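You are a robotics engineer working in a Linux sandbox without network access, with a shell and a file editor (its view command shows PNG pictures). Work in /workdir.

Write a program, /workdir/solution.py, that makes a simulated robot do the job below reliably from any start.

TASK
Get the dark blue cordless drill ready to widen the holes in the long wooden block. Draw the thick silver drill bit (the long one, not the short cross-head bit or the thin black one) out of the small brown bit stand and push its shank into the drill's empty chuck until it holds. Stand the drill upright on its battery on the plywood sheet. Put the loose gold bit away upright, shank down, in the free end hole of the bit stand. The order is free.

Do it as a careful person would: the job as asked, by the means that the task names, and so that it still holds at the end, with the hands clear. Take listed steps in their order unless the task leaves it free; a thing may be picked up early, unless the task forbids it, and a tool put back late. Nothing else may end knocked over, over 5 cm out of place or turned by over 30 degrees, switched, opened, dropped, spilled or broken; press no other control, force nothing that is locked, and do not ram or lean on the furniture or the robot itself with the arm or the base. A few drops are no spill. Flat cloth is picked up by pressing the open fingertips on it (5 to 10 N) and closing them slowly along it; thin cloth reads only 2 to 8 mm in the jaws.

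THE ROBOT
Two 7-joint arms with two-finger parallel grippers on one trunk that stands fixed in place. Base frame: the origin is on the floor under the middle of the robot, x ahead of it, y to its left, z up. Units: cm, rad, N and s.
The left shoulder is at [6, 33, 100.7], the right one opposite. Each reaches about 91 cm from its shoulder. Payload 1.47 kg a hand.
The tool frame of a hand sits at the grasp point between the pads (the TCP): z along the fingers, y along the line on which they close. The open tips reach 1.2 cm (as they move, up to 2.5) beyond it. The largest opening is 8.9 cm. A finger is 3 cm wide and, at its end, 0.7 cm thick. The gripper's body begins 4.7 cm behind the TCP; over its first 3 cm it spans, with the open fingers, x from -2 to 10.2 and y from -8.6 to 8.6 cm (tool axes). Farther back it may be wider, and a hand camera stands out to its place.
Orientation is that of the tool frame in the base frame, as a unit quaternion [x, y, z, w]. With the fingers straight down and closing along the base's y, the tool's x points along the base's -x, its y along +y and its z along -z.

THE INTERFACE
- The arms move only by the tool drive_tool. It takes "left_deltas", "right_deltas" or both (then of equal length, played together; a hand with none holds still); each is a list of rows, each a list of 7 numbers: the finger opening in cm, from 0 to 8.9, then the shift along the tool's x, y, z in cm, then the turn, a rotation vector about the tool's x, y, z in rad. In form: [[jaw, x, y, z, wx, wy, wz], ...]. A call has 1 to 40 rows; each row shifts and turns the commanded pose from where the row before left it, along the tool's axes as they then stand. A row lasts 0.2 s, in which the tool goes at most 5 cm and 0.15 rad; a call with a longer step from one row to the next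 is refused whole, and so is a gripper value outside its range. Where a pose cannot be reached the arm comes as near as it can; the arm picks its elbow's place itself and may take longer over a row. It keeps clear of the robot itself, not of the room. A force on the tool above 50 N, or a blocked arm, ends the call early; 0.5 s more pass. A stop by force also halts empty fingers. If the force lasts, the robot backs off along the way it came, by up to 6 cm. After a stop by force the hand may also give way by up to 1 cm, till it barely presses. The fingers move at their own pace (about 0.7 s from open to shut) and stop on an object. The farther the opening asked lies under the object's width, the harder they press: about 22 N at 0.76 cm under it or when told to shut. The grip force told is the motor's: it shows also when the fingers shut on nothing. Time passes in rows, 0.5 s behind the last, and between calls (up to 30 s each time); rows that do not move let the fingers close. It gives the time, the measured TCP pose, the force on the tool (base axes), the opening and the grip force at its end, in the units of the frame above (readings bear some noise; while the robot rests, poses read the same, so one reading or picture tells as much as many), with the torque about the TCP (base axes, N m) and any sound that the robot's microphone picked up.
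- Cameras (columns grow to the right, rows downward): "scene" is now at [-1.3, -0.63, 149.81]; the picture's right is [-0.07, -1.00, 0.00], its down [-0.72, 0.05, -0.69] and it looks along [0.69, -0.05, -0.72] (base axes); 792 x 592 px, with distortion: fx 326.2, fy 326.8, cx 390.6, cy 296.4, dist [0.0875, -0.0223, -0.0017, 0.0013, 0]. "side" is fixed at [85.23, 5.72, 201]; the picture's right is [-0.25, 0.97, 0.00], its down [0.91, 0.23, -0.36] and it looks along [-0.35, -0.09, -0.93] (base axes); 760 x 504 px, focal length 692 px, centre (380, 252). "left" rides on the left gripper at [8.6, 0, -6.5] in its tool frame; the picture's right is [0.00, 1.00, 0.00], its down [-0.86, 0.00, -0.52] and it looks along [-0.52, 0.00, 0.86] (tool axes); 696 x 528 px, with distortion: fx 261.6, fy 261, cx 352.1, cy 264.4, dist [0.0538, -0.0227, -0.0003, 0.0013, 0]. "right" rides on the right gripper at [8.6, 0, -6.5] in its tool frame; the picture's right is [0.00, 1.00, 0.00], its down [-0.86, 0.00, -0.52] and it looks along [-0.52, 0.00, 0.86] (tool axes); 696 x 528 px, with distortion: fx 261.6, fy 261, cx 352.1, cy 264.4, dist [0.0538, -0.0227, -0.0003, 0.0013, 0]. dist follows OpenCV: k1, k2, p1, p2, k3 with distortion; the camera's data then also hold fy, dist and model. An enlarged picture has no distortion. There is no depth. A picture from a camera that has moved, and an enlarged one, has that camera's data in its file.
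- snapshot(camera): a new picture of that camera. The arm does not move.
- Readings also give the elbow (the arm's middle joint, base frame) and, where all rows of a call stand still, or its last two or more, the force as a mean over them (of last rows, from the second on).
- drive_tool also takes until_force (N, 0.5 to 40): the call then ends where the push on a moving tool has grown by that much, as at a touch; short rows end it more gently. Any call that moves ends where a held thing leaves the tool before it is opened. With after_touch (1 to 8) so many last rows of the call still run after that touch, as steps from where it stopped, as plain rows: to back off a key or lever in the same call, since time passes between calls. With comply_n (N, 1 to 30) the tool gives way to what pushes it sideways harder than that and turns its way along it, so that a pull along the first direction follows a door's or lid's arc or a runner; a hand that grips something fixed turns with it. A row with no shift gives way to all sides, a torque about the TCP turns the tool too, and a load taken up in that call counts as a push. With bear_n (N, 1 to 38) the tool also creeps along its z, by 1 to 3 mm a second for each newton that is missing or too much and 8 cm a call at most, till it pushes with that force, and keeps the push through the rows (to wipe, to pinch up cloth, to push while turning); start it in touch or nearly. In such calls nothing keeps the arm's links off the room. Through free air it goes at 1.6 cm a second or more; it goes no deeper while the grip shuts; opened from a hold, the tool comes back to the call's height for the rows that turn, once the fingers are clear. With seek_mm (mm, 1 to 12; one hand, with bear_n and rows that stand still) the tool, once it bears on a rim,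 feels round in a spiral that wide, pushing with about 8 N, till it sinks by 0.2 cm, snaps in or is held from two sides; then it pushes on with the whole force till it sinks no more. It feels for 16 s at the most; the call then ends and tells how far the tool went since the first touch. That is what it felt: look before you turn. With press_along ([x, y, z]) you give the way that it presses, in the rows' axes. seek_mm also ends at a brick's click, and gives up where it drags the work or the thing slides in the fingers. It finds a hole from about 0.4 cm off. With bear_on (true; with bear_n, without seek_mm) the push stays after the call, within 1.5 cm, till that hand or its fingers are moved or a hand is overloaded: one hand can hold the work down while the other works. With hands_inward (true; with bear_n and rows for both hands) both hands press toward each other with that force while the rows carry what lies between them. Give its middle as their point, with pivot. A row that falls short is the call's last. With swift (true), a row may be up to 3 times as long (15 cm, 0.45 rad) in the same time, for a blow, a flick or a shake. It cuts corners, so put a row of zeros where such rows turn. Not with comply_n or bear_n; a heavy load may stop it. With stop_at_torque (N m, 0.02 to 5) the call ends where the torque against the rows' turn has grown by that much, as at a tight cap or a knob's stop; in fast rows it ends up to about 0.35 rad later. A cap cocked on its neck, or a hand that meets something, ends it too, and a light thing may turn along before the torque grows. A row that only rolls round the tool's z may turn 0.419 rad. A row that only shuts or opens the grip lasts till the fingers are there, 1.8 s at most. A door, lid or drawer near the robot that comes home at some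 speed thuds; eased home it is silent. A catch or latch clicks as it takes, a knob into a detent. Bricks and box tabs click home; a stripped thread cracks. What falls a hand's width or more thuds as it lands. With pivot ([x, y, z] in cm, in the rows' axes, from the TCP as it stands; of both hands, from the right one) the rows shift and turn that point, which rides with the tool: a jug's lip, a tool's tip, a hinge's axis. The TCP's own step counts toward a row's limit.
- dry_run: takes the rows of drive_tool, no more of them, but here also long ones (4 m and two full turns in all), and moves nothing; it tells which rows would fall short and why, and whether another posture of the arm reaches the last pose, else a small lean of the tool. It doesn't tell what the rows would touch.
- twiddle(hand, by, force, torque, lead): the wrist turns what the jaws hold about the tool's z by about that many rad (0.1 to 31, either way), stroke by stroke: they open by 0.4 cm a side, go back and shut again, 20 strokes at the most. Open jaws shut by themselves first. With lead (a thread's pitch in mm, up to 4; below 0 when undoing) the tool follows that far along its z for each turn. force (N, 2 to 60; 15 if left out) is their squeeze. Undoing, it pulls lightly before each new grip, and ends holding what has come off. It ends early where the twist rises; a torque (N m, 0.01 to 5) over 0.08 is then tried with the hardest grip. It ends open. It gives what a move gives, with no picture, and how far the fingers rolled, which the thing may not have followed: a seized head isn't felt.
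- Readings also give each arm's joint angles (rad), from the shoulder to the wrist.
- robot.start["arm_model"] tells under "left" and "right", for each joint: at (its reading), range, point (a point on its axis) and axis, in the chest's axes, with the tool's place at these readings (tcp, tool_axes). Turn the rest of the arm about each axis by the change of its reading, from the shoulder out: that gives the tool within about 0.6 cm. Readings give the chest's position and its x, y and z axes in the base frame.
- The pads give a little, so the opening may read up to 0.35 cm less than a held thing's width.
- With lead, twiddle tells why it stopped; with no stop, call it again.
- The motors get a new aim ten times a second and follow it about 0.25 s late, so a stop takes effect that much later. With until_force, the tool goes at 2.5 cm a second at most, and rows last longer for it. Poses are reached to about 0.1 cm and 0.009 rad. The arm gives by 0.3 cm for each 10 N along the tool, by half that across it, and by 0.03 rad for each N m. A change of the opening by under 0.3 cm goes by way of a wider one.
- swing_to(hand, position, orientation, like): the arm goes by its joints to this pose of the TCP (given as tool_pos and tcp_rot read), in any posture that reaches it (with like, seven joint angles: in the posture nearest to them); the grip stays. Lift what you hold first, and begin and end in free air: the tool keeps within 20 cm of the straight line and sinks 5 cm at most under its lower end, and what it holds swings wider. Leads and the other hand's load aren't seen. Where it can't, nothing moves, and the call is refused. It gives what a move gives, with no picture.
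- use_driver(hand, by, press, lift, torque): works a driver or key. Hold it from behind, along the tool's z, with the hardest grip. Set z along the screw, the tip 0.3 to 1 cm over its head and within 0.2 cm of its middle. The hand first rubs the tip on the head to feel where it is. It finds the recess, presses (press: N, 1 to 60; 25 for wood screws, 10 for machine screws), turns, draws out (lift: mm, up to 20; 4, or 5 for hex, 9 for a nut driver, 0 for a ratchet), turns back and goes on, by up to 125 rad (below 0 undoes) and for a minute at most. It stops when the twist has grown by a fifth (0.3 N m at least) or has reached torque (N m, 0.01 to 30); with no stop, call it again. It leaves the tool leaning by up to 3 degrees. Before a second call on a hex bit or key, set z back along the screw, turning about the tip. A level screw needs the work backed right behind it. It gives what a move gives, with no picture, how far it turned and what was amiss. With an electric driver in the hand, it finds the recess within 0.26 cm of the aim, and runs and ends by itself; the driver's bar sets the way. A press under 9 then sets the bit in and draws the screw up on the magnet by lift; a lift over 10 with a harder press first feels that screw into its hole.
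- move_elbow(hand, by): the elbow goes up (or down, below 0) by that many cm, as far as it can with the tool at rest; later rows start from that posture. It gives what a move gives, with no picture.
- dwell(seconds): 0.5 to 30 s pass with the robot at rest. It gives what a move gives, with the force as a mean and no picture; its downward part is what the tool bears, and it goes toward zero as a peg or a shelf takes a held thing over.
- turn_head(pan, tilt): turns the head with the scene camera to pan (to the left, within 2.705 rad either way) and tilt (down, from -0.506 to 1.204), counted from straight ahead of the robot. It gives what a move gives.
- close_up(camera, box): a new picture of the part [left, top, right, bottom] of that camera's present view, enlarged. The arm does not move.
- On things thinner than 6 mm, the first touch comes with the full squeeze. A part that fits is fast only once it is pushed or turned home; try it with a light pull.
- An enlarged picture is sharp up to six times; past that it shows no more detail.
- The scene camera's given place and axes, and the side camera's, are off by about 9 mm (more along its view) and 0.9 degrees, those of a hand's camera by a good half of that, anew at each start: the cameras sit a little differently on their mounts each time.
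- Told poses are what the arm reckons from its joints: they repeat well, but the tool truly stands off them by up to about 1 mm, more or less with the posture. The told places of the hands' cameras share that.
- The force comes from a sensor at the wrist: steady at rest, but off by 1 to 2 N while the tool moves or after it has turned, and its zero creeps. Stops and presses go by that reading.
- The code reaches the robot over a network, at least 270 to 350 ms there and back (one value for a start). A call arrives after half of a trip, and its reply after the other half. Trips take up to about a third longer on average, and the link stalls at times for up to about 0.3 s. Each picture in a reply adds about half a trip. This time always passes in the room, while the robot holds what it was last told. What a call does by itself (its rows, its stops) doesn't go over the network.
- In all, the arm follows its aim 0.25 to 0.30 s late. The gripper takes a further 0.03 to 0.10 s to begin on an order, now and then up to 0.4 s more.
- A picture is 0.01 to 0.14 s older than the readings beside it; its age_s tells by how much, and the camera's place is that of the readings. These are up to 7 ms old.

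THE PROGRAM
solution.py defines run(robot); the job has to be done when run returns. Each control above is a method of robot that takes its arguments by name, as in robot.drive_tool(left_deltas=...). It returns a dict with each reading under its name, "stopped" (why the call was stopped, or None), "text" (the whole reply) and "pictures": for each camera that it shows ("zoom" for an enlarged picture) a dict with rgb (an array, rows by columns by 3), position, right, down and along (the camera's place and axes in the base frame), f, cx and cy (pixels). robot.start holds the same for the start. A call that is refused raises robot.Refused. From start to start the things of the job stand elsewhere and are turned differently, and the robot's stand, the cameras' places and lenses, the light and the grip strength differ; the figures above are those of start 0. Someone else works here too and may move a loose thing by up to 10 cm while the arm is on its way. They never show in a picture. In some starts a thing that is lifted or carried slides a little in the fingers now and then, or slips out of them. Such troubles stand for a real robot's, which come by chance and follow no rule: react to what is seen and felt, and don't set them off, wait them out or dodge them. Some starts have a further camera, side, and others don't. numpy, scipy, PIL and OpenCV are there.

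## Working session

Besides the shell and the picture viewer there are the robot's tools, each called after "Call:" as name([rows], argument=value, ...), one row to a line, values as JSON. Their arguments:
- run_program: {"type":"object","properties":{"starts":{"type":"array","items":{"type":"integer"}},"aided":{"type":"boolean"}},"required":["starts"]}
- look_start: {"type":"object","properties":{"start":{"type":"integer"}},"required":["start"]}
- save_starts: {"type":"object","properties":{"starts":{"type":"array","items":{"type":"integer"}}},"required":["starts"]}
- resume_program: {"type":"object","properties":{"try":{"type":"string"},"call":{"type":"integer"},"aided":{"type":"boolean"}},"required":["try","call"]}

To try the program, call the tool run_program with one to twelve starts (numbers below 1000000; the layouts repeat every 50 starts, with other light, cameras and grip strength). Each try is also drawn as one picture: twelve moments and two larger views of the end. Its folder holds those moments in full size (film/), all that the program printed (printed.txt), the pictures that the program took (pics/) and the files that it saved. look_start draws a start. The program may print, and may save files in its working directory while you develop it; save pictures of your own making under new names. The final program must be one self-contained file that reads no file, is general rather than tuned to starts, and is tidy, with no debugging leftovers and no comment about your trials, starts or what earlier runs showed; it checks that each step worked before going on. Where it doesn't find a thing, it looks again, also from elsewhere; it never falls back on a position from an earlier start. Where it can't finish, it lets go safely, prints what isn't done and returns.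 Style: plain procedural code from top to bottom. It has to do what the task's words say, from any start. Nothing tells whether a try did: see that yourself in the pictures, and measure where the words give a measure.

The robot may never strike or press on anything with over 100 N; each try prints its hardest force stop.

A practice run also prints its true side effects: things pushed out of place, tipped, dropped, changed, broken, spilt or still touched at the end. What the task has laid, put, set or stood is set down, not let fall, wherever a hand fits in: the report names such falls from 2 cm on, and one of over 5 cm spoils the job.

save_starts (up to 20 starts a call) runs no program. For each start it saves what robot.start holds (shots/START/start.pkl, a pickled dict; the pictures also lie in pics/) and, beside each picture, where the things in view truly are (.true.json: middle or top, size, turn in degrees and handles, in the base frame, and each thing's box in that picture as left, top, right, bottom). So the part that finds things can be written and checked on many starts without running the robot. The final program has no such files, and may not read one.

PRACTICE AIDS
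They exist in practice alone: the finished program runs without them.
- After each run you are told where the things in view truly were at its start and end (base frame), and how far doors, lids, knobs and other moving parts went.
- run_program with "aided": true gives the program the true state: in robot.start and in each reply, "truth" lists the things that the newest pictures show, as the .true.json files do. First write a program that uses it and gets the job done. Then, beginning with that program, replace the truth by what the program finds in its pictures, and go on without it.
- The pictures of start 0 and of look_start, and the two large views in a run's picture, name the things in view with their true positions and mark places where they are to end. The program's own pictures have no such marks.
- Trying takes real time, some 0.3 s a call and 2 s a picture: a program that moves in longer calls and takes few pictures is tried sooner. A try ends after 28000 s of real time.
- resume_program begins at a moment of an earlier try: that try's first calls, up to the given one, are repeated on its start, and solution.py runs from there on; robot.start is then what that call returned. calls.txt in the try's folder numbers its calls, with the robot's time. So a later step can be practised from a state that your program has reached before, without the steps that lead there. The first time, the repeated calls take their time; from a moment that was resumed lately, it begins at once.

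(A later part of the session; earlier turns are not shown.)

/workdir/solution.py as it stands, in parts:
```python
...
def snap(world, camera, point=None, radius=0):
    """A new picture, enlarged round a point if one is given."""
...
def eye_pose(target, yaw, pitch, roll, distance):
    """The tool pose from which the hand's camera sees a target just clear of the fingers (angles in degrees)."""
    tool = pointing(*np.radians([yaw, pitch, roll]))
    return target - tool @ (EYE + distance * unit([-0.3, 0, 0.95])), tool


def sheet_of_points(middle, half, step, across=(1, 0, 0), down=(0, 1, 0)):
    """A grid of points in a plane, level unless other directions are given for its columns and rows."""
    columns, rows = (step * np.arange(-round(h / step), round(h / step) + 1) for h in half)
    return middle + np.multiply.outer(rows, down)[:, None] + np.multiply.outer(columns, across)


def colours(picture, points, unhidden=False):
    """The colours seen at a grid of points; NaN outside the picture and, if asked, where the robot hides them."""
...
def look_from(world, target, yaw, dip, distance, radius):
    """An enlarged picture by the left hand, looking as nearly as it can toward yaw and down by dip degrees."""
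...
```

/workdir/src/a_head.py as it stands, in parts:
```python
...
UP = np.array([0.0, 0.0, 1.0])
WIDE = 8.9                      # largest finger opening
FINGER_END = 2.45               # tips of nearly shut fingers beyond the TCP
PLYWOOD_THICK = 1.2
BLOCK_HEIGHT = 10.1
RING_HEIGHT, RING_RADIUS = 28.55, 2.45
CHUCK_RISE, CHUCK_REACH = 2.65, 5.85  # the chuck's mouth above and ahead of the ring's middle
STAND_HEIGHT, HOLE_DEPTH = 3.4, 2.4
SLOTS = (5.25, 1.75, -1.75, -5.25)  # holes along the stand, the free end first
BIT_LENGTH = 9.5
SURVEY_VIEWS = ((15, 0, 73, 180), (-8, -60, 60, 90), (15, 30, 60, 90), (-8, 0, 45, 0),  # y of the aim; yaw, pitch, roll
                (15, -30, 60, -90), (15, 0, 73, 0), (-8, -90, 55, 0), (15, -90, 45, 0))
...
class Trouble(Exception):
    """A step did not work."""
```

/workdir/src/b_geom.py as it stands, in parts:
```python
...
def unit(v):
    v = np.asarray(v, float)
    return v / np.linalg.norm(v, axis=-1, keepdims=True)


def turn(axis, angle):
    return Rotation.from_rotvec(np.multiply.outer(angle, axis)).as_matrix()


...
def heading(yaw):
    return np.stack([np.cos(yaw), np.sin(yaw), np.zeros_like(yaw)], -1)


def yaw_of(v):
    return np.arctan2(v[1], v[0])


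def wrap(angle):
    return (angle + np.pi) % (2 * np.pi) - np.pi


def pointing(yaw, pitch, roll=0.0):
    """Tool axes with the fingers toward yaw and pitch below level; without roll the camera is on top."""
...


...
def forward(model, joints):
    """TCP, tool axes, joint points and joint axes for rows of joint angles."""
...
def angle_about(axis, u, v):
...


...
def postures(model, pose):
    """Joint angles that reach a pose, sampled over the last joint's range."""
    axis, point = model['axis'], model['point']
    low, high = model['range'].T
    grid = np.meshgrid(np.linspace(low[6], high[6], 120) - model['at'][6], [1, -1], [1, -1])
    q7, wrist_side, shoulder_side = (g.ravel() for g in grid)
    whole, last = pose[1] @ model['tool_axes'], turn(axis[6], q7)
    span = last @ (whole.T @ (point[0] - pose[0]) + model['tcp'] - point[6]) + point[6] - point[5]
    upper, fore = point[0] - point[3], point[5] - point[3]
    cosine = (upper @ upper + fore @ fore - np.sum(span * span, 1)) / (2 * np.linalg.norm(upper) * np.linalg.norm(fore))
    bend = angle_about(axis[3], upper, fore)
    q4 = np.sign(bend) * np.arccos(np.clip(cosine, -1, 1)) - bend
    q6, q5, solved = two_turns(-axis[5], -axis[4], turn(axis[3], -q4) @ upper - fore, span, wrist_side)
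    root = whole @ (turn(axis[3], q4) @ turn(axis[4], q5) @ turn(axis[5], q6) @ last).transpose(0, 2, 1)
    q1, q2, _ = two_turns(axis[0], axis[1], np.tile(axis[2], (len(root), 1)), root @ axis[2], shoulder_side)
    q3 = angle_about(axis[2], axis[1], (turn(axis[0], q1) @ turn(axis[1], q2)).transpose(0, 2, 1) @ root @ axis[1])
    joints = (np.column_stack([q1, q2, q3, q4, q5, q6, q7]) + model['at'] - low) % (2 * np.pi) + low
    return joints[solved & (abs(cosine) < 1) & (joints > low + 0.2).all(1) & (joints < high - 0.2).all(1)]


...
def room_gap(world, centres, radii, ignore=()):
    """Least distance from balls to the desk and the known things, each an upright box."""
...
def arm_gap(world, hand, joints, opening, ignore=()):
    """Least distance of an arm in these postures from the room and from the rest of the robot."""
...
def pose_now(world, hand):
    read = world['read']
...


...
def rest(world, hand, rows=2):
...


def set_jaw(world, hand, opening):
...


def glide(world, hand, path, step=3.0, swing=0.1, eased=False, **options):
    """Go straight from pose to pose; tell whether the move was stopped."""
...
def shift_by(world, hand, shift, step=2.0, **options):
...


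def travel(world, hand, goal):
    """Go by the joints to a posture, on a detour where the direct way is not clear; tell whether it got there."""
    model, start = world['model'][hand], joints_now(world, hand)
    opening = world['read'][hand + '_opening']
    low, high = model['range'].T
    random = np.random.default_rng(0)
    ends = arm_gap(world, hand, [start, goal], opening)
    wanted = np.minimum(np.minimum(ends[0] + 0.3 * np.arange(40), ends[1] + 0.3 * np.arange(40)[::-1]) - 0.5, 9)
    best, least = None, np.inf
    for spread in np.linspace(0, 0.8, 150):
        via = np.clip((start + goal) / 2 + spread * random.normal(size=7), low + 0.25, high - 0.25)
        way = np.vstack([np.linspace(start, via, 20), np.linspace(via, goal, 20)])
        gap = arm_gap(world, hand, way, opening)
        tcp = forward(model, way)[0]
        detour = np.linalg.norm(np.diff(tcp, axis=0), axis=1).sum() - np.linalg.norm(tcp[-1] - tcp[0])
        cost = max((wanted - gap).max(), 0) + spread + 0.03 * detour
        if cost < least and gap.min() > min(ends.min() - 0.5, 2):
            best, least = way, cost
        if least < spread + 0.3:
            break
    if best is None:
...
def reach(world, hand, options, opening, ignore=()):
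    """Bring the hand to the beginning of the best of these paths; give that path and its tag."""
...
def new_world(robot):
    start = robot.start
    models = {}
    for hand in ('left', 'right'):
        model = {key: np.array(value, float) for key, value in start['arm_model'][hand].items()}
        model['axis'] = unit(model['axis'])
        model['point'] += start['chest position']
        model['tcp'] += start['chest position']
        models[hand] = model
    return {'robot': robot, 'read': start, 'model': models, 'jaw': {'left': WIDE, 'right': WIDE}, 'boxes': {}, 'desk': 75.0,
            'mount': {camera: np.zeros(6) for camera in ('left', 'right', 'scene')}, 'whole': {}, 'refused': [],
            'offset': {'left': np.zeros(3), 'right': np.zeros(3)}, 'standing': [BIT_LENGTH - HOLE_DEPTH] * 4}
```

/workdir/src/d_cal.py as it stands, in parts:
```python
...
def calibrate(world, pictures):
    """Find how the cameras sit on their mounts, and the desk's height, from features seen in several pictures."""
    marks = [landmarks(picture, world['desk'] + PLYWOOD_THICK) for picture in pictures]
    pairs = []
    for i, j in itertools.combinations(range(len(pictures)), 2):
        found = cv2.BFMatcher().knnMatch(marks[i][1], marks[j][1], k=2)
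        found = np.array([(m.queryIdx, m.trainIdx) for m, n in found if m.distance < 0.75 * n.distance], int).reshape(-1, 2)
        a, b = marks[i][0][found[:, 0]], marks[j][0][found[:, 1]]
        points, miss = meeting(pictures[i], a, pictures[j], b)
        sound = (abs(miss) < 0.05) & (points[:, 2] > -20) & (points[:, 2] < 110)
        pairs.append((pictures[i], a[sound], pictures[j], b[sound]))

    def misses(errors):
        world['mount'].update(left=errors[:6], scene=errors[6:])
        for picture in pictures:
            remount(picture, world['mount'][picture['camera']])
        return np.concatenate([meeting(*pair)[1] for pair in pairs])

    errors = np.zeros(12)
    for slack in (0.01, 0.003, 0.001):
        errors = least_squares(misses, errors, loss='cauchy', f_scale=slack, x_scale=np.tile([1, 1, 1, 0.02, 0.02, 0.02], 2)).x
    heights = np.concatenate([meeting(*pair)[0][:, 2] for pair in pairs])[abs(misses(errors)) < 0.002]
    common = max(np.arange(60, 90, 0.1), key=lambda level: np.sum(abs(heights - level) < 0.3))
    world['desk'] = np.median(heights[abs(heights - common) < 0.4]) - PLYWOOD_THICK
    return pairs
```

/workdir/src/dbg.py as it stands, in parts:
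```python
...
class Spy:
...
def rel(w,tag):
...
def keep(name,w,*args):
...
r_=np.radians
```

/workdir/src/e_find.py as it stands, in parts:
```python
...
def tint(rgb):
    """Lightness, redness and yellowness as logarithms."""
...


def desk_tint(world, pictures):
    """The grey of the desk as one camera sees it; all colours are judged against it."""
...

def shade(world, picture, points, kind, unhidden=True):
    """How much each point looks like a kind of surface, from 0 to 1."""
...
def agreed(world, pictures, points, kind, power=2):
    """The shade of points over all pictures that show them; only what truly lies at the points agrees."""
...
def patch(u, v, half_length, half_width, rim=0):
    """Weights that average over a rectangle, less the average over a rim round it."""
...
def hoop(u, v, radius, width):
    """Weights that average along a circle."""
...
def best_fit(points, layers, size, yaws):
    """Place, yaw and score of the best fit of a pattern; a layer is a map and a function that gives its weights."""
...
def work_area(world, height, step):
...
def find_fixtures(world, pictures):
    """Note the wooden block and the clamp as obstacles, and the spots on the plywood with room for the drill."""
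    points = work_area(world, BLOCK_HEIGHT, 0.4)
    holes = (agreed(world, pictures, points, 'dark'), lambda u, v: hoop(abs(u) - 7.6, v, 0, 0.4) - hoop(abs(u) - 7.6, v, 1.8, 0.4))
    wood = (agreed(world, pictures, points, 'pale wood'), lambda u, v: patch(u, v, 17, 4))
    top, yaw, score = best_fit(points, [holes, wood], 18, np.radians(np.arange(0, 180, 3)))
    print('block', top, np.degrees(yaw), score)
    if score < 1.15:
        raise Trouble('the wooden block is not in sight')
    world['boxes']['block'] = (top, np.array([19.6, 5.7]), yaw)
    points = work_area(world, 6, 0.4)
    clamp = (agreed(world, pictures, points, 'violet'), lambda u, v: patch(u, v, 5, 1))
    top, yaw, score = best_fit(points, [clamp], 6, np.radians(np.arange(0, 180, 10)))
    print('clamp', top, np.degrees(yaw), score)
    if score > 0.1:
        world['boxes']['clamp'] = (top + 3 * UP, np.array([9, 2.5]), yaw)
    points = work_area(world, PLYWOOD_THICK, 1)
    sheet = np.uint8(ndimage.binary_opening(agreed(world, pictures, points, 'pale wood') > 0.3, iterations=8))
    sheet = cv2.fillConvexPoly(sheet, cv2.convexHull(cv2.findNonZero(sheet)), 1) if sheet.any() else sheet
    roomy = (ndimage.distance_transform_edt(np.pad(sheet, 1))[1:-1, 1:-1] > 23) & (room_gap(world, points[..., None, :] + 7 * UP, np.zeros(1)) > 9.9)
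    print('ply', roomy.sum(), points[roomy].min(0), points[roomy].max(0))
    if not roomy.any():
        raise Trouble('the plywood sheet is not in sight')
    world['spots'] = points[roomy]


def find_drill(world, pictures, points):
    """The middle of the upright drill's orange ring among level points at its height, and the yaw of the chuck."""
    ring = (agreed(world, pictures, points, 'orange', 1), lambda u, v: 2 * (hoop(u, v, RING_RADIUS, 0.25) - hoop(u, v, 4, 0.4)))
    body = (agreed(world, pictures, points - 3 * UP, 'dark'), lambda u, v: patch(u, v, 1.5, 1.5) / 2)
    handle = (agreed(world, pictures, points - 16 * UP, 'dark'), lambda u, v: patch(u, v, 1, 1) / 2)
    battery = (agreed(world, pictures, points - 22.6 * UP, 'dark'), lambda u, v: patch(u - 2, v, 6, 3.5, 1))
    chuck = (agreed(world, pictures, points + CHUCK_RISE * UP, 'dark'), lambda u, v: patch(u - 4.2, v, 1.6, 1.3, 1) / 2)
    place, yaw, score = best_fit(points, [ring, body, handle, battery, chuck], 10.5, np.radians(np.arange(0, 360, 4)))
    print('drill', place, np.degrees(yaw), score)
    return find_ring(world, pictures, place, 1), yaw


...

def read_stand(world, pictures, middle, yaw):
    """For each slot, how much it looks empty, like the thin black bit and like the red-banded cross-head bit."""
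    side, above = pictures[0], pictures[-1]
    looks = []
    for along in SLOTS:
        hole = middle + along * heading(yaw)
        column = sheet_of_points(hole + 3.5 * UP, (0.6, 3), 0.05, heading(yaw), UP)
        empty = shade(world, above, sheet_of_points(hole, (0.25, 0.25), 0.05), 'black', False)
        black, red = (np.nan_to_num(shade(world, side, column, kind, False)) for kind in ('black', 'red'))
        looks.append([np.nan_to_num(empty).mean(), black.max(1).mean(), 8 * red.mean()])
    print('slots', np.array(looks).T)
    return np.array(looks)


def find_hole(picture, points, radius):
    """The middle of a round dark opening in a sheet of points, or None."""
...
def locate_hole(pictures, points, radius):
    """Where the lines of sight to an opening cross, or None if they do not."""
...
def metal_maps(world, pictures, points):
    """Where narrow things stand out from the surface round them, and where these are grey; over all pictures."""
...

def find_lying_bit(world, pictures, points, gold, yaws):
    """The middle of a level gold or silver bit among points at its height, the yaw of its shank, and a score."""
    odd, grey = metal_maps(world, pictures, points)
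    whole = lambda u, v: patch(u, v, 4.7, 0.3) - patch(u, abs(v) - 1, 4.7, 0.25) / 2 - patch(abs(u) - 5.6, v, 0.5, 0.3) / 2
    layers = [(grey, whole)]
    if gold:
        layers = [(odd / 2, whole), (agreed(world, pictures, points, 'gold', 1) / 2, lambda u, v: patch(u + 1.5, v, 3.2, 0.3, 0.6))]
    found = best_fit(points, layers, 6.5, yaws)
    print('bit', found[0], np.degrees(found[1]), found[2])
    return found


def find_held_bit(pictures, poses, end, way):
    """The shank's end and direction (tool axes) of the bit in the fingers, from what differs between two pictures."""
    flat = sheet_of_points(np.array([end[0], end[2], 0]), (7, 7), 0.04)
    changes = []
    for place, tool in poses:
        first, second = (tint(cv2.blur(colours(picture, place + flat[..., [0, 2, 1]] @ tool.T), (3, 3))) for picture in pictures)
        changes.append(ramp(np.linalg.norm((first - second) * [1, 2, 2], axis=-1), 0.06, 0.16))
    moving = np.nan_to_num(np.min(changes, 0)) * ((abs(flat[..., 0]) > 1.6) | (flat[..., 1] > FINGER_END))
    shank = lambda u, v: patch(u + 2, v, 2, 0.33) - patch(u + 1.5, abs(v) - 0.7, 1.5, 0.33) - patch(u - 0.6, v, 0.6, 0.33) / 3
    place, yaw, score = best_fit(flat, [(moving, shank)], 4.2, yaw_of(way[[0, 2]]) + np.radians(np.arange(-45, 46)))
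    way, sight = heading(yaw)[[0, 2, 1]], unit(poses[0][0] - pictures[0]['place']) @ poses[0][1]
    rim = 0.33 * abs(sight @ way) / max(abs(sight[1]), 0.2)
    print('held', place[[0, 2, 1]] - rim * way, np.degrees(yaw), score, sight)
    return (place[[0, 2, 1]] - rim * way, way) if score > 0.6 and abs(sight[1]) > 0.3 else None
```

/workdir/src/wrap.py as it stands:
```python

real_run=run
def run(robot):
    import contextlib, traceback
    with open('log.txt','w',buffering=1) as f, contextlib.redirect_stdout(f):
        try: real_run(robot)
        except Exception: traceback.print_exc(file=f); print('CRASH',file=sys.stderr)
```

View /workdir/v/m.png

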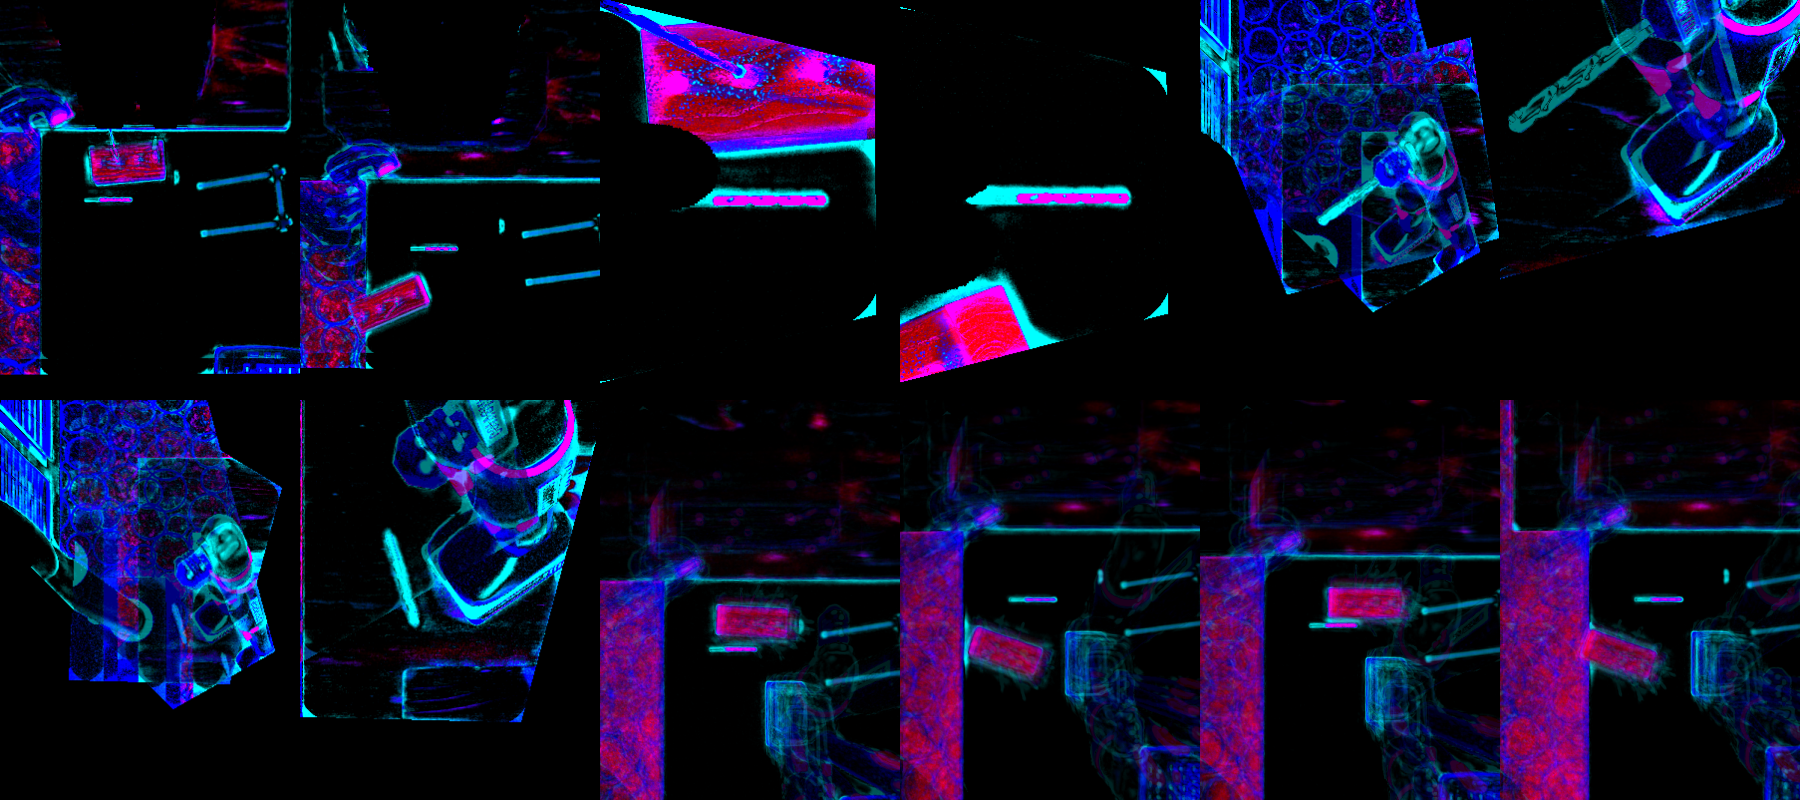

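```bash
cd /workdir && cp -r src src_old1 && python - <<'E'
s=open('src/b_geom.py').read()
s=s.replace('''def travel(world, hand, goal):''','''def holds(world, hand):
    return world['jaw'][hand] == 0 and world['read'][hand + '_opening'] > 0.3


def travel_gap(world, hand, joints):
    """The arm's clearance in these postures, with that of a bit in its fingers."""
    gap = arm_gap(world, hand, joints, world['read'][hand + '_opening'])
    if hand == 'left' and holds(world, hand):
        tcp, tool = forward(world['model'][hand], joints)[:2]
        gap = np.minimum(gap, room_gap(world, (tcp + tool @ world['held'][0])[:, None], np.ones(1)))
    return gap


def travel(world, hand, goal):''')
s=s.replace("""    opening = world['read'][hand + '_opening']
    low, high""","""    low, high""").replace("ends = arm_gap(world, hand, [start, goal], opening)","ends = travel_gap(world, hand, np.array([start, goal]))").replace("gap = arm_gap(world, hand, way, opening)","gap = travel_gap(world, hand, way)")
s=s.replace("""'offset': {'left': np.zeros(3), 'right': np.zeros(3)}, 'standing': [BIT_LENGTH - HOLE_DEPTH] * 4}""","""'offset': {'left': np.zeros(3), 'right': np.zeros(3)}, 'fitted': False,
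            'orders': [order for order in itertools.permutations(range(4)) if order[0] == 0]}""")
open('src/b_geom.py','w').write(s)

s=open('src/d_cal.py').read().replace("    return pairs\n","")
open('src/d_cal.py','w').write(s)

s=open('src/e_find.py').read()
s=s.replace("    world['spots'] = points[roomy]\n","    world['spots'], world['plywood'] = points[roomy], points[sheet > 0]\n")
a=s.index("def find_drill("); b=s.index("def read_stand(")
s=s[:a]+'''def surface_under(world, place):
    """The height of the desk, the plywood or the block at a place."""
    top, half, yaw = world['boxes']['block']
    if (abs((place - top) @ turn(UP, yaw))[:2] < half).all():
        return top[2]
    return world['desk'] + PLYWOOD_THICK * (np.linalg.norm(world['plywood'][:, :2] - place[:2], axis=1).min() < 0.8)


def find_ring(world, pictures, near, doubt):
    """The exact middle of the drill's orange ring, or None."""
    points = sheet_of_points(near, (doubt + 4, doubt + 4), 0.04)
    orange = np.nansum([shade(world, picture, points, 'orange', False) for picture in pictures], 0) / len(pictures)
    place, _, score = best_fit(points, [(orange, lambda u, v: hoop(u, v, RING_RADIUS, 0.1) - hoop(u, v, 3.4, 0.2))], 4, [0.0])
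    print('ring', place, score)
    return place if score > 0.06 and np.linalg.norm(place - near) < doubt else None


def find_drill(world, pictures):
    """The middle of the upright drill's orange ring and the yaw of its chuck, or None."""
    fits = []
    for base in (0, PLYWOOD_THICK):
        points = work_area(world, base + RING_HEIGHT, 0.4)
        ring = (agreed(world, pictures, points, 'orange', 1), lambda u, v: 2 * (hoop(u, v, RING_RADIUS, 0.25) - hoop(u, v, 4, 0.4)))
        body = (agreed(world, pictures, points - 3 * UP, 'dark'), lambda u, v: patch(u, v, 1.5, 1.5) / 2)
        handle = (agreed(world, pictures, points - 16 * UP, 'dark'), lambda u, v: patch(u, v, 1, 1) / 2)
        battery = (agreed(world, pictures, points - 22.6 * UP, 'dark'), lambda u, v: patch(u - 2, v, 6, 3.5, 1))
        chuck = (agreed(world, pictures, points + CHUCK_RISE * UP, 'dark'), lambda u, v: patch(u - 4.2, v, 1.6, 1.3, 1) / 2)
        fits.append(best_fit(points, [ring, body, handle, battery, chuck], 10.5, np.radians(np.arange(0, 360, 4))))
    place, yaw, score = max(fits, key=lambda fit: fit[2])
    print('drill', place, np.degrees(yaw), score)
    ring = find_ring(world, pictures, np.r_[place[:2], surface_under(world, place) + RING_HEIGHT], 2)
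    return (ring, yaw) if score > 1.5 and ring is not None else None


def fit_stand(world, pictures, points, yaws):
    """The middle of the stand's top among level points at its height and the yaw of its row of holes, or None."""
    top = (agreed(world, pictures, points, 'brown'), lambda u, v: patch(u, v, 7, 3, 1.2))
    place, yaw, score = best_fit(points, [top], 9.5, yaws)
    print('stand', place, np.degrees(yaw), score)
    return (place, yaw) if score > 0.45 else None


def find_stand(world, pictures):
    return fit_stand(world, pictures, work_area(world, STAND_HEIGHT, 0.4), np.radians(np.arange(0, 180, 6)))


def stand_has_moved(world, picture):
    middle, yaw = world['stand']
    top = sheet_of_points(middle, (6.6, 2.6), 0.2, heading(yaw), heading(yaw + np.pi / 2))
    print('stand moved?', np.mean(shade(world, picture, top, 'brown') < 0.2), np.mean(np.isnan(shade(world, picture, top, 'brown'))))
    return np.mean(shade(world, picture, top, 'brown') < 0.2) > 0.25


'''+s[b:]
a=s.index("def find_lying_bit("); b=s.index("def find_held_bit(")
s=s[:a]+'''def fit_bit(world, pictures, points, kind, yaws):
    """The middle of a level gold or silver bit among points at its height, its yaw and a score."""
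    odd, grey = metal_maps(world, pictures, points)
    whole = lambda u, v: patch(u, v, 4.7, 0.3) - patch(u, abs(v) - 1, 4.7, 0.25) / 2 - patch(abs(u) - 5.6, v, 0.5, 0.3) / 2
    layers = [(grey, whole)]
    if kind == 'gold':
        layers = [(odd / 2, whole), (agreed(world, pictures, points, 'gold', 1) / 2, lambda u, v: patch(u + 1.5, v, 3.2, 0.3, 0.6))]
    found = best_fit(points, layers, 6.5, yaws)
    print('bit', found[0], np.degrees(found[1]), found[2])
    return found


def find_lying_bit(world, pictures, kind):
    """The middle and yaw of a bit that lies on the desk, the plywood or the block, or None."""
    fits = [fit_bit(world, pictures, sheet_of_points(np.array([58, 0, world['desk'] + base + 0.35]), (36, 55), 0.18), kind,
                    np.radians(np.arange(0, 360, 5))) for base in (0, PLYWOOD_THICK, BLOCK_HEIGHT)]
    fits = [fit for fit in fits if fit[2] > 0.5 and 0 < fit[0][2] - surface_under(world, fit[0]) < 0.7]
    return max(fits, key=lambda fit: fit[2])[:2] if fits else None


def toward_shank(picture, middle, yaw):
    """The direction from a lying bit's middle to its smooth end."""
    ways = (heading(yaw), -heading(yaw))
    ends = [tint(colours(picture, sheet_of_points(middle + 3.2 * way, (1, 0.2), 0.05, way, np.cross(UP, way)))) for way in ways]
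    print('ends', [np.nan_to_num(end.std(1), nan=1).mean() for end in ends])
    return ways[np.argmin([np.nan_to_num(end.std(1), nan=1).mean() for end in ends])]


'''+s[b:]
open('src/e_find.py','w').write(s)
E
cat > src/g_steps.py <<'E'


# ---------------------------------------------------------------- keeping track of things

def park(world, hand):
    side = 1 if hand == 'left' else -1
    reach(world, hand, [(0, [(np.array([30.0, 52 * side, 118]), pointing(-0.9 * side, 0.7))], None)], WIDE)


def note_drill(world, ring, yaw, doubt=0.0):
    world['drill'] = (ring, yaw)
    world['boxes']['drill'] = (ring + 1.5 * heading(yaw) + 4.6 * UP, np.array([4.5, 3.2]) + doubt, yaw)
    world['boxes']['battery'] = (ring + 2.3 * heading(yaw) - 21 * UP, np.array([6.5, 3.8]), yaw)
    if world['fitted']:
        world['boxes']['fitted bit'] = (ring + 9.5 * heading(yaw) + 3.3 * UP, np.array([3.8, 0.8]) + doubt, yaw)


def note_stand(world, middle, yaw, heights=(BIT_LENGTH - HOLE_DEPTH,) * 4):
    world['stand'] = (middle, yaw)
    world['boxes']['stand'] = (middle, np.array([7, 3]), yaw)
    for slot, (along, height) in enumerate(zip(SLOTS, heights)):
        world['boxes'][slot] = (middle + along * heading(yaw) + height * UP, np.array([0.3, 0.3]), yaw)


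def look_around(world):
    """Pictures of the whole desk from all round, taken from above everything that may stand on it."""
    world['boxes']['unseen'] = (np.array([78, 0, 110]), np.array([40, 90]), 0.0)
    pictures = []
    for side, *angles in SURVEY_VIEWS:
        try:
            reach(world, 'left', [(0, [eye_pose(np.array([58, side, 76]), *angles, 58)], None)], WIDE)
        except Trouble:
            continue
        rest(world, 'left', 1)
        pictures.append(snap(world, 'left'))
    del world['boxes']['unseen']
    return pictures + [snap(world, 'scene')]


def search(world, name, near, find, *details):
    """Find a thing in wide views of the place where it was last, or else in views from all round."""
    found = find(world, [look_from(world, near, yaw, dip, 40, 40) for yaw, dip in ((-1.6, 55), (-0.8, 80), (0, 55))], *details)
    found = found or find(world, look_around(world), *details)
    if found is None:
        raise Trouble(f'the {name} is not in sight')
    return found


def survey(world):
    """Calibrate the cameras on pictures of the desk, and find the larger things in them."""
    world['boxes'] = {'unseen': (np.array([78, 0, 110]), np.array([40, 90]), 0.0)}
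    world['read'] = world['robot'].turn_head(pan=0.05, tilt=0.85)
    park(world, 'right')
    pictures = look_around(world)
    if len(pictures) < 6:
        raise Trouble('too few views of the desk could be taken')
    calibrate(world, pictures)
    world['grey'] = {'left': desk_tint(world, pictures[:-1]), 'scene': desk_tint(world, pictures[-1:])}
    find_fixtures(world, pictures)
    drill, stand = find_drill(world, pictures), find_stand(world, pictures)
    if drill is None or stand is None:
        raise Trouble('the drill or the bit stand is not in sight')
    note_drill(world, *drill)
    note_stand(world, *stand)


def locate_drill(world):
    note_drill(world, *world['drill'], doubt=10)
    note_drill(world, *search(world, 'upright drill', world['drill'][0] - 5 * UP, find_drill))


def locate_chuck(world):
    """The mouth of the chuck and the direction into it."""
    ring, yaw = world['drill']
    near = ring + CHUCK_RISE * UP + CHUCK_REACH * heading(yaw)
    pictures = [look_from(world, (near + ring) / 2, yaw + np.pi + side, dip, 21, 5.5) for side, dip in ((0, 45), (0, 17), (-0.6, 30))]
    keep('chuck', world, pictures)
    mouth = locate_hole(pictures, sheet_of_points(near, (2.5, 2), 0.015, heading(yaw + np.pi / 2), -UP), BORE_RADIUS)
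    ring = find_ring(world, pictures, ring, 2.5)
    if mouth is None or ring is None:
        raise Trouble("the chuck's mouth is not in sight")
    note_drill(world, ring, yaw_of(mouth - ring))
    return mouth, -heading(yaw_of(mouth - ring))


def view_stand(world):
    """Pictures of the stand from the side and from above."""
    middle, yaw = world['stand']
    across = min(yaw + np.pi / 2, yaw - np.pi / 2, key=lambda angle: heading(angle) @ ([6, 45, 0] - middle))
    return [look_from(world, middle + 2 * UP, across + side, dip, 28, 9) for side, dip in ((0, 50), (np.pi, 80))]


def locate_stand(world):
    """Measure the stand afresh; give its free end hole and the silver bit's slot, or None once that is empty."""
    note_stand(world, *search(world, 'bit stand', world['stand'][0], find_stand))
    pictures = view_stand(world)
    keep('stand', world, pictures)
    middle, yaw = world['stand']
    found = fit_stand(world, pictures, sheet_of_points(middle, (11, 11), 0.07), yaw + np.radians(np.arange(-8, 8.1, 0.7)))
    if found is None or np.linalg.norm(found[0] - middle) > 1.5:
        raise Trouble('the bit stand has moved')
    readings = [(angle, read_stand(world, pictures, found[0], angle)) for angle in (found[1], found[1] + np.pi)]
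    (yaw, looks), order = max(itertools.product(readings, world['orders']), key=lambda pair: pair[0][1][list(pair[1][:3])].trace())
    world['orders'] = [order]
    free, _, cross_head, silver = order
    heights = np.full(4, BIT_LENGTH - HOLE_DEPTH)
    heights[[free, cross_head, silver]] *= [0, 0.7, looks[silver, 0] < 0.6]
    note_stand(world, found[0], yaw, heights)
    hole = locate_hole(pictures, sheet_of_points(found[0] + SLOTS[free] * heading(yaw), (1.2, 1.2), 0.015), HOLE_RADIUS)
    return hole, silver if heights[silver] else None


# ---------------------------------------------------------------- the drill

def on_plywood(world):
    return np.linalg.norm(world['spots'][:, :2] - world['drill'][0][:2], axis=1).min() < 7


def ease_off(world, hand):
    """Give way to what presses on the opened fingers, until nothing does."""
    for _ in range(10):
        rest(world, hand, 3)
        push = np.array(world['read'][hand + '_mean force'])
        if np.linalg.norm(push) < 0.8:
            return
        shift_by(world, hand, 0.7 * unit(push), 0.3)


def carry_options(world):
    """Ways to take the drill by its body just under the chuck, lift it over the block and set it on the plywood."""
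    (ring, yaw), spots = world['drill'], world['spots']
    options = []
    for ahead, slant, pitch, facing in itertools.product((57, 53), (95, 105, 115), (0.21, 0.35), (165, 175, 185, 195)):
        spot = spots[np.linalg.norm(spots[:, :2] - (ahead, spots[:, 1].max() - 2), axis=1).argmin()]
        tool, last = pointing(yaw + np.radians(slant), pitch), pointing(np.radians(facing + slant), pitch)
        grip, end = ring - 1.05 * UP + 0.3 * tool[:, 2], spot + (RING_HEIGHT - 1.05) * UP
        path = [(grip - 8 * tool[:, 2] + 10 * UP, tool), (grip - 8 * tool[:, 2], tool), (grip, tool), (grip + 13 * UP, tool),
                (end + 12 * UP, last), (end + 2.5 * UP, last), (end - 2 * UP, last), (end - 2 * UP - 8 * heading(yaw_of(last[:, 2])), last)]
        options.append((0.003 * (facing - 165) ** 2 + 0.2 * (slant - 95) + 10 * (pitch - 0.21) + 0.3 * (57 - ahead), path, (slant, pitch, facing)))
    return options


def carry_drill(world):
    ring = world['drill'][0]
    note_drill(world, *world['drill'], doubt=10)
    path, (slant, _, facing) = reach(world, 'left', carry_options(world), WIDE, ['drill'])
    print('carry', slant, _, facing, path[5][0])
    set_jaw(world, 'left', WIDE)
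    for place, tool in path[1:3]:
        seen = find_ring(world, [snap(world, 'left')], ring, 0.8)
        if seen is None:
            glide(world, 'left', path[:1])
            return
        glide(world, 'left', [(place + seen - ring, tool)], 2)
    if 5 < set_jaw(world, 'left', 0) < 6.4:
        rel(world, 'grip')
        for pose, step in zip(path[3:6], (2, 1, 2)):
            if glide(world, 'left', [pose], step, eased=True):
                break
            rel(world, 'carry')
        if holds(world, 'left'):
            shift_by(world, 'left', (path[2][0][2] - 1 - pose_now(world, 'left')[0][2]) * UP, 0.2, until_force=6)
            shift_by(world, 'left', -0.4 * UP, 0.15)
            for opening, drop in ((6.8, 1.3), (WIDE, 0)):
                set_jaw(world, 'left', opening)
                shift_by(world, 'left', -drop * UP, 0.3)
                ease_off(world, 'left')
    set_jaw(world, 'left', WIDE)
    place, tool = pose_now(world, 'left')
    note_drill(world, np.r_[place[:2], ring[2] + PLYWOOD_THICK], yaw_of(tool[:, 2]) - np.radians(slant))
    shift_by(world, 'left', -8 * heading(yaw_of(tool[:, 2])))
    shift_by(world, 'left', (path[3][0][2] - place[2]) * UP)
    rel(world, 'free')


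def stand_drill(world):
    """Carry the drill onto the plywood and see it standing there."""
    if world['boxes']['drill'][1][0] > 5:
        locate_drill(world)
    if not on_plywood(world):
        carry_drill(world)
        locate_drill(world)
    if not on_plywood(world):
        raise Trouble('the drill is not on the plywood yet')


def steady_drill(world):
    """Take hold of the standing drill with the right hand and swivel its chuck toward the left hand."""
    ring, yaw = world['drill']
    pivot = ring + 1.5 * heading(yaw)
    options = []
    for facing, slant in itertools.product(np.radians([140, 150, 160]), np.radians([90, 105, 120])):
        yaws = yaw + np.linspace(0, wrap(facing - yaw), 4)
        arc = [(pivot - 1.5 * heading(angle) - 2.75 * UP, pointing(angle - slant, 0.21)) for angle in yaws]
        options.append((5 * facing + 15 * slant, [(arc[0][0] - 10 * arc[0][1][:, 2], arc[0][1])] + arc, facing))
    look_from(world, ring, -0.9, 55, 38, 10)
    path, facing = reach(world, 'right', options, WIDE, ['drill'])
    if find_ring(world, [snap(world, 'left', ring, 10)], ring, 0.8) is None:
        locate_drill(world)
        raise Trouble('the drill has moved')
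    glide(world, 'right', path[1:2], 2)
    if not 5 < set_jaw(world, 'right', 0) < 6.4:
        release_drill(world)
        raise Trouble('the right hand missed the drill')
    glide(world, 'right', path[2:], 1, 0.05)
    note_drill(world, pivot - 1.5 * heading(facing), facing)


def release_drill(world):
    set_jaw(world, 'right', WIDE)
    shift_by(world, 'right', -10 * pose_now(world, 'right')[1][:, 2])
    park(world, 'right')
    locate_drill(world)


# ---------------------------------------------------------------- the bits

def draw_bit(world, slot):
    """Grip a bit in the stand from above and draw it out."""
    middle, yaw = world['stand']
    foot = middle + SLOTS[slot] * heading(yaw) - HOLE_DEPTH * UP
    options = []
    for spin, lean in itertools.product(np.radians(np.arange(0, 360, 30)), np.radians([0, 15, -15, 30, -30, 45, -45])):
        tool = pointing(yaw + spin, np.pi / 2 + lean)
        grip = foot + 7 * UP - 0.7 * tool[:, 2]
        options.append((10 * abs(lean) + 3 * abs(np.sin(spin)), [(grip + 14 * UP, tool), (grip + 6 * UP, tool), (grip, tool)], None))
    path, _ = reach(world, 'left', options, 2.4, [slot])
    set_jaw(world, 'left', 2.4)
    glide(world, 'left', path[1:2])
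    if not stand_has_moved(world, snap(world, 'left')) and not glide(world, 'left', path[2:], 0.4, until_force=4):
        if not 0.62 < set_jaw(world, 'left', 0) < 1:
            set_jaw(world, 'left', 2.4)
        place, tool = pose_now(world, 'left')
        world['held'] = ((foot - place) @ tool * [1, 0, 1], -UP @ path[2][1])
        shift_by(world, 'left', 4 * UP, 0.5)
    glide(world, 'left', path[:1], 2)
    if not holds(world, 'left'):
        raise Trouble('the silver bit did not come out of the stand')


def pick_up_bit(world, kind, near):
    """Pinch a lying bit by its flutes, with the fingertips flat on the surface."""
    middle, yaw = search(world, f'{kind} bit', near, find_lying_bit, kind)
    picture = look_from(world, middle, yaw_of(middle - [6, 33, 0]), 85, 25, 8)
    keep('lying', world, picture, middle, yaw)
    points, yaws = sheet_of_points(middle, (8, 8), 0.06), yaw + np.radians(np.arange(-6, 6.1, 1.5))
    middle, yaw, score = fit_bit(world, [picture], points, kind, yaws)
    way = toward_shank(picture, middle, yaw)
    options = []
    for back, roll in itertools.product((2.5, 1.5, 0.8), (np.pi, 0) if kind == 'silver' else (np.pi,)):
        tool, grip = pointing(yaw_of(way), np.pi / 2, roll), middle - back * way + (FINGER_END - 0.3) * UP
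        options.append((2.5 - back, [(grip + 13 * UP + 4 * way, tool), (grip + 11 * UP, tool), (grip + UP, tool), (grip, tool)], None))
    path, _ = reach(world, 'left', options, PINCH)
    set_jaw(world, 'left', PINCH)
    seen, _, again = fit_bit(world, [snap(world, 'left', middle, 8)], points, kind, yaws)
    if min(score, again) < 0.5 or np.linalg.norm(seen - middle) > 0.8:
        raise Trouble(f'the {kind} bit has moved')
    if not glide(world, 'left', [(place + seen - middle, tool) for place, tool in path[1:3]], 0.5, until_force=4):
        shift_by(world, 'left', -1.6 * UP, 0.1, until_force=3)
        shift_by(world, 'left', -0.25 * UP, 0.1)
        set_jaw(world, 'left', 0)
        place, tool = pose_now(world, 'left')
        along = np.array([np.sign(way @ tool[:, 0]), 0, 0])
        world['held'] = (((seen - place) @ way + BIT_LENGTH / 2) * along + (FINGER_END - 0.3) * UP, along)
    glide(world, 'left', path[1:2], 1, eased=True)
    if not holds(world, 'left'):
        raise Trouble(f'the {kind} bit did not stay in the fingers')


def line_up(world, mouth, inward, radius, standoff):
    """Bring the held bit before a hole and let the head measure the two; give the hole's place and the tool's axes."""
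    sight = unit(mouth - world['whole']['scene']['place'])
    for _ in range(3):
        end, way = world['held']
        aligned, sideways = Rotation.align_vectors([inward], [way])[0].as_matrix(), np.cross([0, 1, 0], way)
        options = []
        for roll, lean in itertools.product(np.radians(np.arange(0, 360, 10)), (0, 0.05, -0.05)):
            tool = turn(inward, roll) @ aligned @ turn([0, 1, 0], lean)
            near = mouth - tool @ end - standoff * inward
            path = [(near + 1.5 * tool @ sideways, tool), (near, tool), (near + (standoff + HOLE_DEPTH) * inward, tool)]
            options.append((10 * max(0.6 - abs(tool[:, 1] @ sight), 0) + 40 * abs(lean), path, lean))
        path, _ = reach(world, 'left', options, 0.8, ['drill'])
        print('line up', _, path[0][1][:, 2], path[0][1][:, 1] @ sight)
        pictures, poses = [], []
        for pose in path[:2]:
            glide(world, 'left', [pose], 1)
            snap(world, 'left')
            pictures.append(snap(world, 'scene', mouth - 0.7 * standoff * inward, standoff + 2))
            poses.append(pose_now(world, 'left'))
        keep('held', world, pictures, poses, mouth, inward)
        if not holds(world, 'left'):
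            raise Trouble('the bit has slipped out')
        world['held'] = find_held_bit(pictures, poses, end, way) or (end, way)
        print('was', end, way)
        slip = angle_about(np.array([0, 1, 0]), way, world['held'][1])
        if abs(slip) < 0.06:
            break
    tool = path[0][1]
    sideways = tool @ sideways
    seen = find_hole(pictures[-1], sheet_of_points(mouth, (1, 1), 0.015, unit(np.cross(tool[:, 1], inward)), tool[:, 1]), radius)
    if seen is not None and world['held'][0] is not end:
        mouth = mouth + (seen - mouth) @ sideways * sideways
    return mouth, tool, pictures[-1]


def depth_in(world, mouth, inward):
    place, tool = pose_now(world, 'left')
    return (place + tool @ world['held'][0] - mouth) @ inward


def feel_for_hole(world, mouth, inward, tool):
    """Try light touches, each at the likeliest place left, till the shank slides in; tell whether it did."""
    end = world['held'][0]
    spots = sheet_of_points(mouth, (0.6, 0.6), 0.02, unit(np.cross(tool[:, 1], inward)), tool[:, 1])
    chance = np.exp(-np.linalg.norm(spots - mouth, axis=-1) / 0.12)
    glide(world, 'left', [(mouth - inward - tool @ end, tool)], 0.4, until_force=4)
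    for _ in range(45):
        aim = spots.reshape(-1, 3)[ndimage.gaussian_filter(chance, 2.5).argmax()] - tool @ end
        back = (pose_now(world, 'left')[0] - 0.25 * inward, tool)
        before = (aim + (depth_in(world, mouth, inward) - 0.25) * inward, tool)
        glide(world, 'left', [back, before, (aim + 1.1 * inward, tool)], 0.06, until_force=3)
        place, actual = pose_now(world, 'left')
        print('peck', (place + actual @ end - mouth) @ tool, world['read']['left_opening'])
        if not holds(world, 'left') or depth_in(world, mouth, inward) > 0.7:
            return holds(world, 'left')
        missed = np.linalg.norm(np.cross(spots - place - actual @ end, inward), axis=-1)
        chance *= 1 - 0.9 * np.exp(-(missed / 0.085) ** 4)
    return False


def push_home(world, mouth, inward):
    """Push the bit into the chuck, harder if need be, till it stands a light pull; tell whether it does."""
    for force in (14, 22, 30):
        shift_by(world, 'left', (3.8 - depth_in(world, mouth, inward)) * inward, 0.1, until_force=force)
        home = 'snap' in world['read'].get('heard', '') or depth_in(world, mouth, inward) > 2.1
        print('push', force, depth_in(world, mouth, inward), home)
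        rest(world, 'left')
        if home and shift_by(world, 'left', -inward, 0.05, until_force=5):
            return holds(world, 'left')
    return False


def fit_silver_bit(world):
    """Push the silver bit into the chuck while the right hand steadies the drill."""
    if not holds(world, 'right'):
        stand_drill(world)
        steady_drill(world)
    mouth, inward = locate_chuck(world)
    if not holds(world, 'left'):
        slot = locate_stand(world)[1]
        if slot is None:
            pick_up_bit(world, 'silver', np.r_[(mouth + world['stand'][0])[:2] / 2, world['desk']])
        else:
            draw_bit(world, slot)
    mouth, tool, _ = line_up(world, mouth, inward, BORE_RADIUS, 5)
    world['fitted'] = feel_for_hole(world, mouth, inward, tool) and push_home(world, mouth, inward)
    if world['fitted']:
        set_jaw(world, 'left', 3)
    shift_by(world, 'left', -8 * inward, 1)
    if not world['fitted']:
        raise Trouble('the silver bit did not go into the chuck')
    note_drill(world, *world['drill'])
    release_drill(world)


def put_gold_bit_away(world):
    """Stand the gold bit in the free end hole and see it there."""
    hole = locate_stand(world)[0]
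    if hole is None:
        raise Trouble('the free end hole is not in sight')
    if not holds(world, 'left'):
        pick_up_bit(world, 'gold', world['stand'][0])
    hole, tool, picture = line_up(world, hole, -UP, HOLE_RADIUS, 9)
    seated = not stand_has_moved(world, picture) and feel_for_hole(world, hole, -UP, tool)
    if seated and shift_by(world, 'left', (HOLE_DEPTH + 0.6 - depth_in(world, hole, -UP)) * tool @ world['held'][1], 0.06, until_force=3):
        print('seated', depth_in(world, hole, -UP))
        set_jaw(world, 'left', PINCH)
        shift_by(world, 'left', -1.5 * tool[:, 2], 0.5)
    shift_by(world, 'left', 10 * UP, 1)
    picture = view_stand(world)[0]
    keep('end', world, picture, hole)
    flutes = sheet_of_points(hole + 3.8 * UP, (0.7, 2.8), 0.05, heading(world['stand'][1]), UP)
    print('gold in', np.nan_to_num(shade(world, picture, flutes, 'gold', False)).max(1).mean())
    if holds(world, 'left') or np.nan_to_num(shade(world, picture, flutes, 'gold', False)).max(1).mean() < 0.8:
        raise Trouble('the gold bit is not in its hole')


def run(robot):
    robot = Spy(robot)
    world = new_world(robot)
    steps = (('finding the things on the desk', survey), ('standing the drill on the plywood', stand_drill),
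             ('fitting the silver bit', fit_silver_bit), ('putting the gold bit away', put_gold_bit_away))
    for name, step in steps:
        for _ in range(3):
            try:
                step(world)
                break
            except (Trouble, robot.Refused) as trouble:
                print(f'Trouble in {name}: {trouble}')
        else:
            print(f'Not done: {name}')
    park(world, 'left')
E
python - <<'E'
s=open('/workdir/src/a_head.py').read()
s=s.replace("FINGER_END = 2.45 ","PINCH = 1.6                     # opening round a thin bit\nFINGER_END = 2.45 ").replace("STAND_HEIGHT, HOLE_DEPTH = 3.4, 2.4","BORE_RADIUS = 0.4\nSTAND_HEIGHT, HOLE_DEPTH, HOLE_RADIUS = 3.4, 2.4, 0.45")
open('/workdir/src/a_head.py','w').write(s)
E
echo 'cat src/[a-z]_*.py src/dbg.py $1 src/wrap.py > solution.py' > mk.sh; sh mk.sh; python -m pyflakes solution.py 2>/dev/null | head; python -c "import solution"
```

```text
(no output)
```

Call:
run_program(starts=[38,7], aided=true)

```text
start 38: the program ran to its end; ended at 453 s after 210 calls; force stops 0; side effects: none; picture: runs/021_start38/film.png
truly, at the start (base frame, cm): drill chuck middle [60.0, 21.0, 106.2], turned to -0.0 degrees (shut 0.0, open 360.0); cordless angle drill middle [60.0, 23.1, 94.4], turned -90.0 degrees; plywood sheet top [57.0, -32.0, 76.2], turned 90.0 degrees; gold drill bit middle [49.8, 10.0, 75.3], turned 90.0 degrees; first bit stand hole top [48.7, 4.1, 76.0], turned 175.0 degrees; wooden block middle [50.6, -14.2, 80.6], turned 90.0 degrees; bar clamp middle [37.4, -4.5, 68.1], turned 152.0 degrees
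truly, at the end (base frame, cm): drill chuck middle [53.3, -29.3, 107.4], turned to -0.3 degrees (shut 0.0, open 360.0); cordless angle drill middle [54.9, -30.6, 95.6], turned 141.0 degrees; plywood sheet top [57.0, -32.0, 76.2], turned 90.0 degrees; gold drill bit middle [48.6, 4.0, 80.7], turned -23.0 degrees; first bit stand hole top [48.7, 4.1, 76.0], turned 175.0 degrees; thick silver drill bit middle [50.0, -26.6, 107.4], turned -129.0 degrees; drill direction switch middle [55.2, -31.5, 97.4], slid to 0.5 (shut -0.5, open 0.5); drill trigger middle [54.5, -30.4, 94.1], slid to -0.0 (shut 0.0, open 0.7)
truly, parts that move: drill chuck turns from 0 (shut) to 360 (open) degrees: -0 at the start, -0.3 to -0 on the way, -0.3 at the end; drill direction switch slides from -5 (shut) to 5 (open) mm: 5 at the start, 5 to 5 on the way, 5 at the end; drill trigger slides from 0 (shut) to 7 (open) mm: -0 at the start, -0 to -0 on the way, -0 at the end; sleep key slides from 0 (shut) to 2 (open) mm: -0 at the start, -0 to -0 on the way, -0 at the end; mute key slides from 0 (shut) to 2 (open) mm: -0 at the start, -0 to -0 on the way, -0 at the end; quieter key slides from 0 (shut) to 2 (open) mm: -0 at the start, -0 to -0 on the way, -0 at the end; louder key slides from 0 (shut) to 2 (open) mm: -0 at the start, -0 to -0 on the way, -0 at the end; escape key slides from 0 (shut) to 4 (open) mm: -0 at the start, -0 to -0 on the way, -0 at the end

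start 7: the program ran to its end; ended at 434 s after 214 calls; force stops 0; side effects: none; picture: runs/021_start7/film.png
truly, at the start (base frame, cm): drill chuck middle [65.0, 31.0, 106.2], turned to -0.0 degrees (shut 0.0, open 360.0); cordless angle drill middle [65.0, 33.1, 94.4], turned -90.0 degrees; plywood sheet top [62.0, -22.0, 76.2], turned 90.0 degrees; gold drill bit middle [54.8, 20.0, 75.3], turned 90.0 degrees; first bit stand hole top [51.2, 28.6, 76.0], turned -23.0 degrees; thick silver drill bit middle [44.8, 31.4, 80.7], turned -23.0 degrees; cross-head driver bit middle [41.6, 32.8, 79.5], turned -23.0 degrees
truly, at the end (base frame, cm): drill chuck middle [49.5, -19.4, 107.4], turned to 2.5 degrees (shut 0.0, open 360.0); cordless angle drill middle [51.0, -20.7, 95.6], turned 138.0 degrees; plywood sheet top [62.0, -22.0, 76.2], turned 90.0 degrees; gold drill bit middle [51.2, 28.5, 80.7], turned 3.0 degrees; first bit stand hole top [51.2, 28.6, 76.0], turned -23.0 degrees; thick silver drill bit middle [46.3, -16.5, 107.4], turned 48.0 degrees; drill direction switch middle [51.3, -21.6, 97.4], slid to 0.5 (shut -0.5, open 0.5); drill trigger middle [50.7, -20.4, 94.1], slid to -0.0 (shut 0.0, open 0.7); cross-head driver bit middle [41.6, 32.8, 79.5], turned -23.0 degrees
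truly, parts that move: drill chuck turns from 0 (shut) to 360 (open) degrees: -0 at the start, -0 to 3.2 on the way, 2.5 at the end; drill direction switch slides from -5 (shut) to 5 (open) mm: 5 at the start, 5 to 5 on the way, 5 at the end; drill trigger slides from 0 (shut) to 7 (open) mm: -0 at the start, -0 to -0 on the way, -0 at the end; sleep key slides from 0 (shut) to 2 (open) mm: -0 at the start, -0 to -0 on the way, -0 at the end; mute key slides from 0 (shut) to 2 (open) mm: -0 at the start, -0 to -0 on the way, -0 at the end; zoom key slides from 0 (shut) to 2 (open) mm: -0 at the start, -0 to -0 on the way, -0 at the end; escape key slides from 0 (shut) to 4 (open) mm: -0 at the start, -0 to -0 on the way, -0 at the end; sliding clamp jaw slides from 0 (shut) to 135 (open) mm: 41.7 at the start, 41.7 to 41.7 on the way, 41.7 at the end
```

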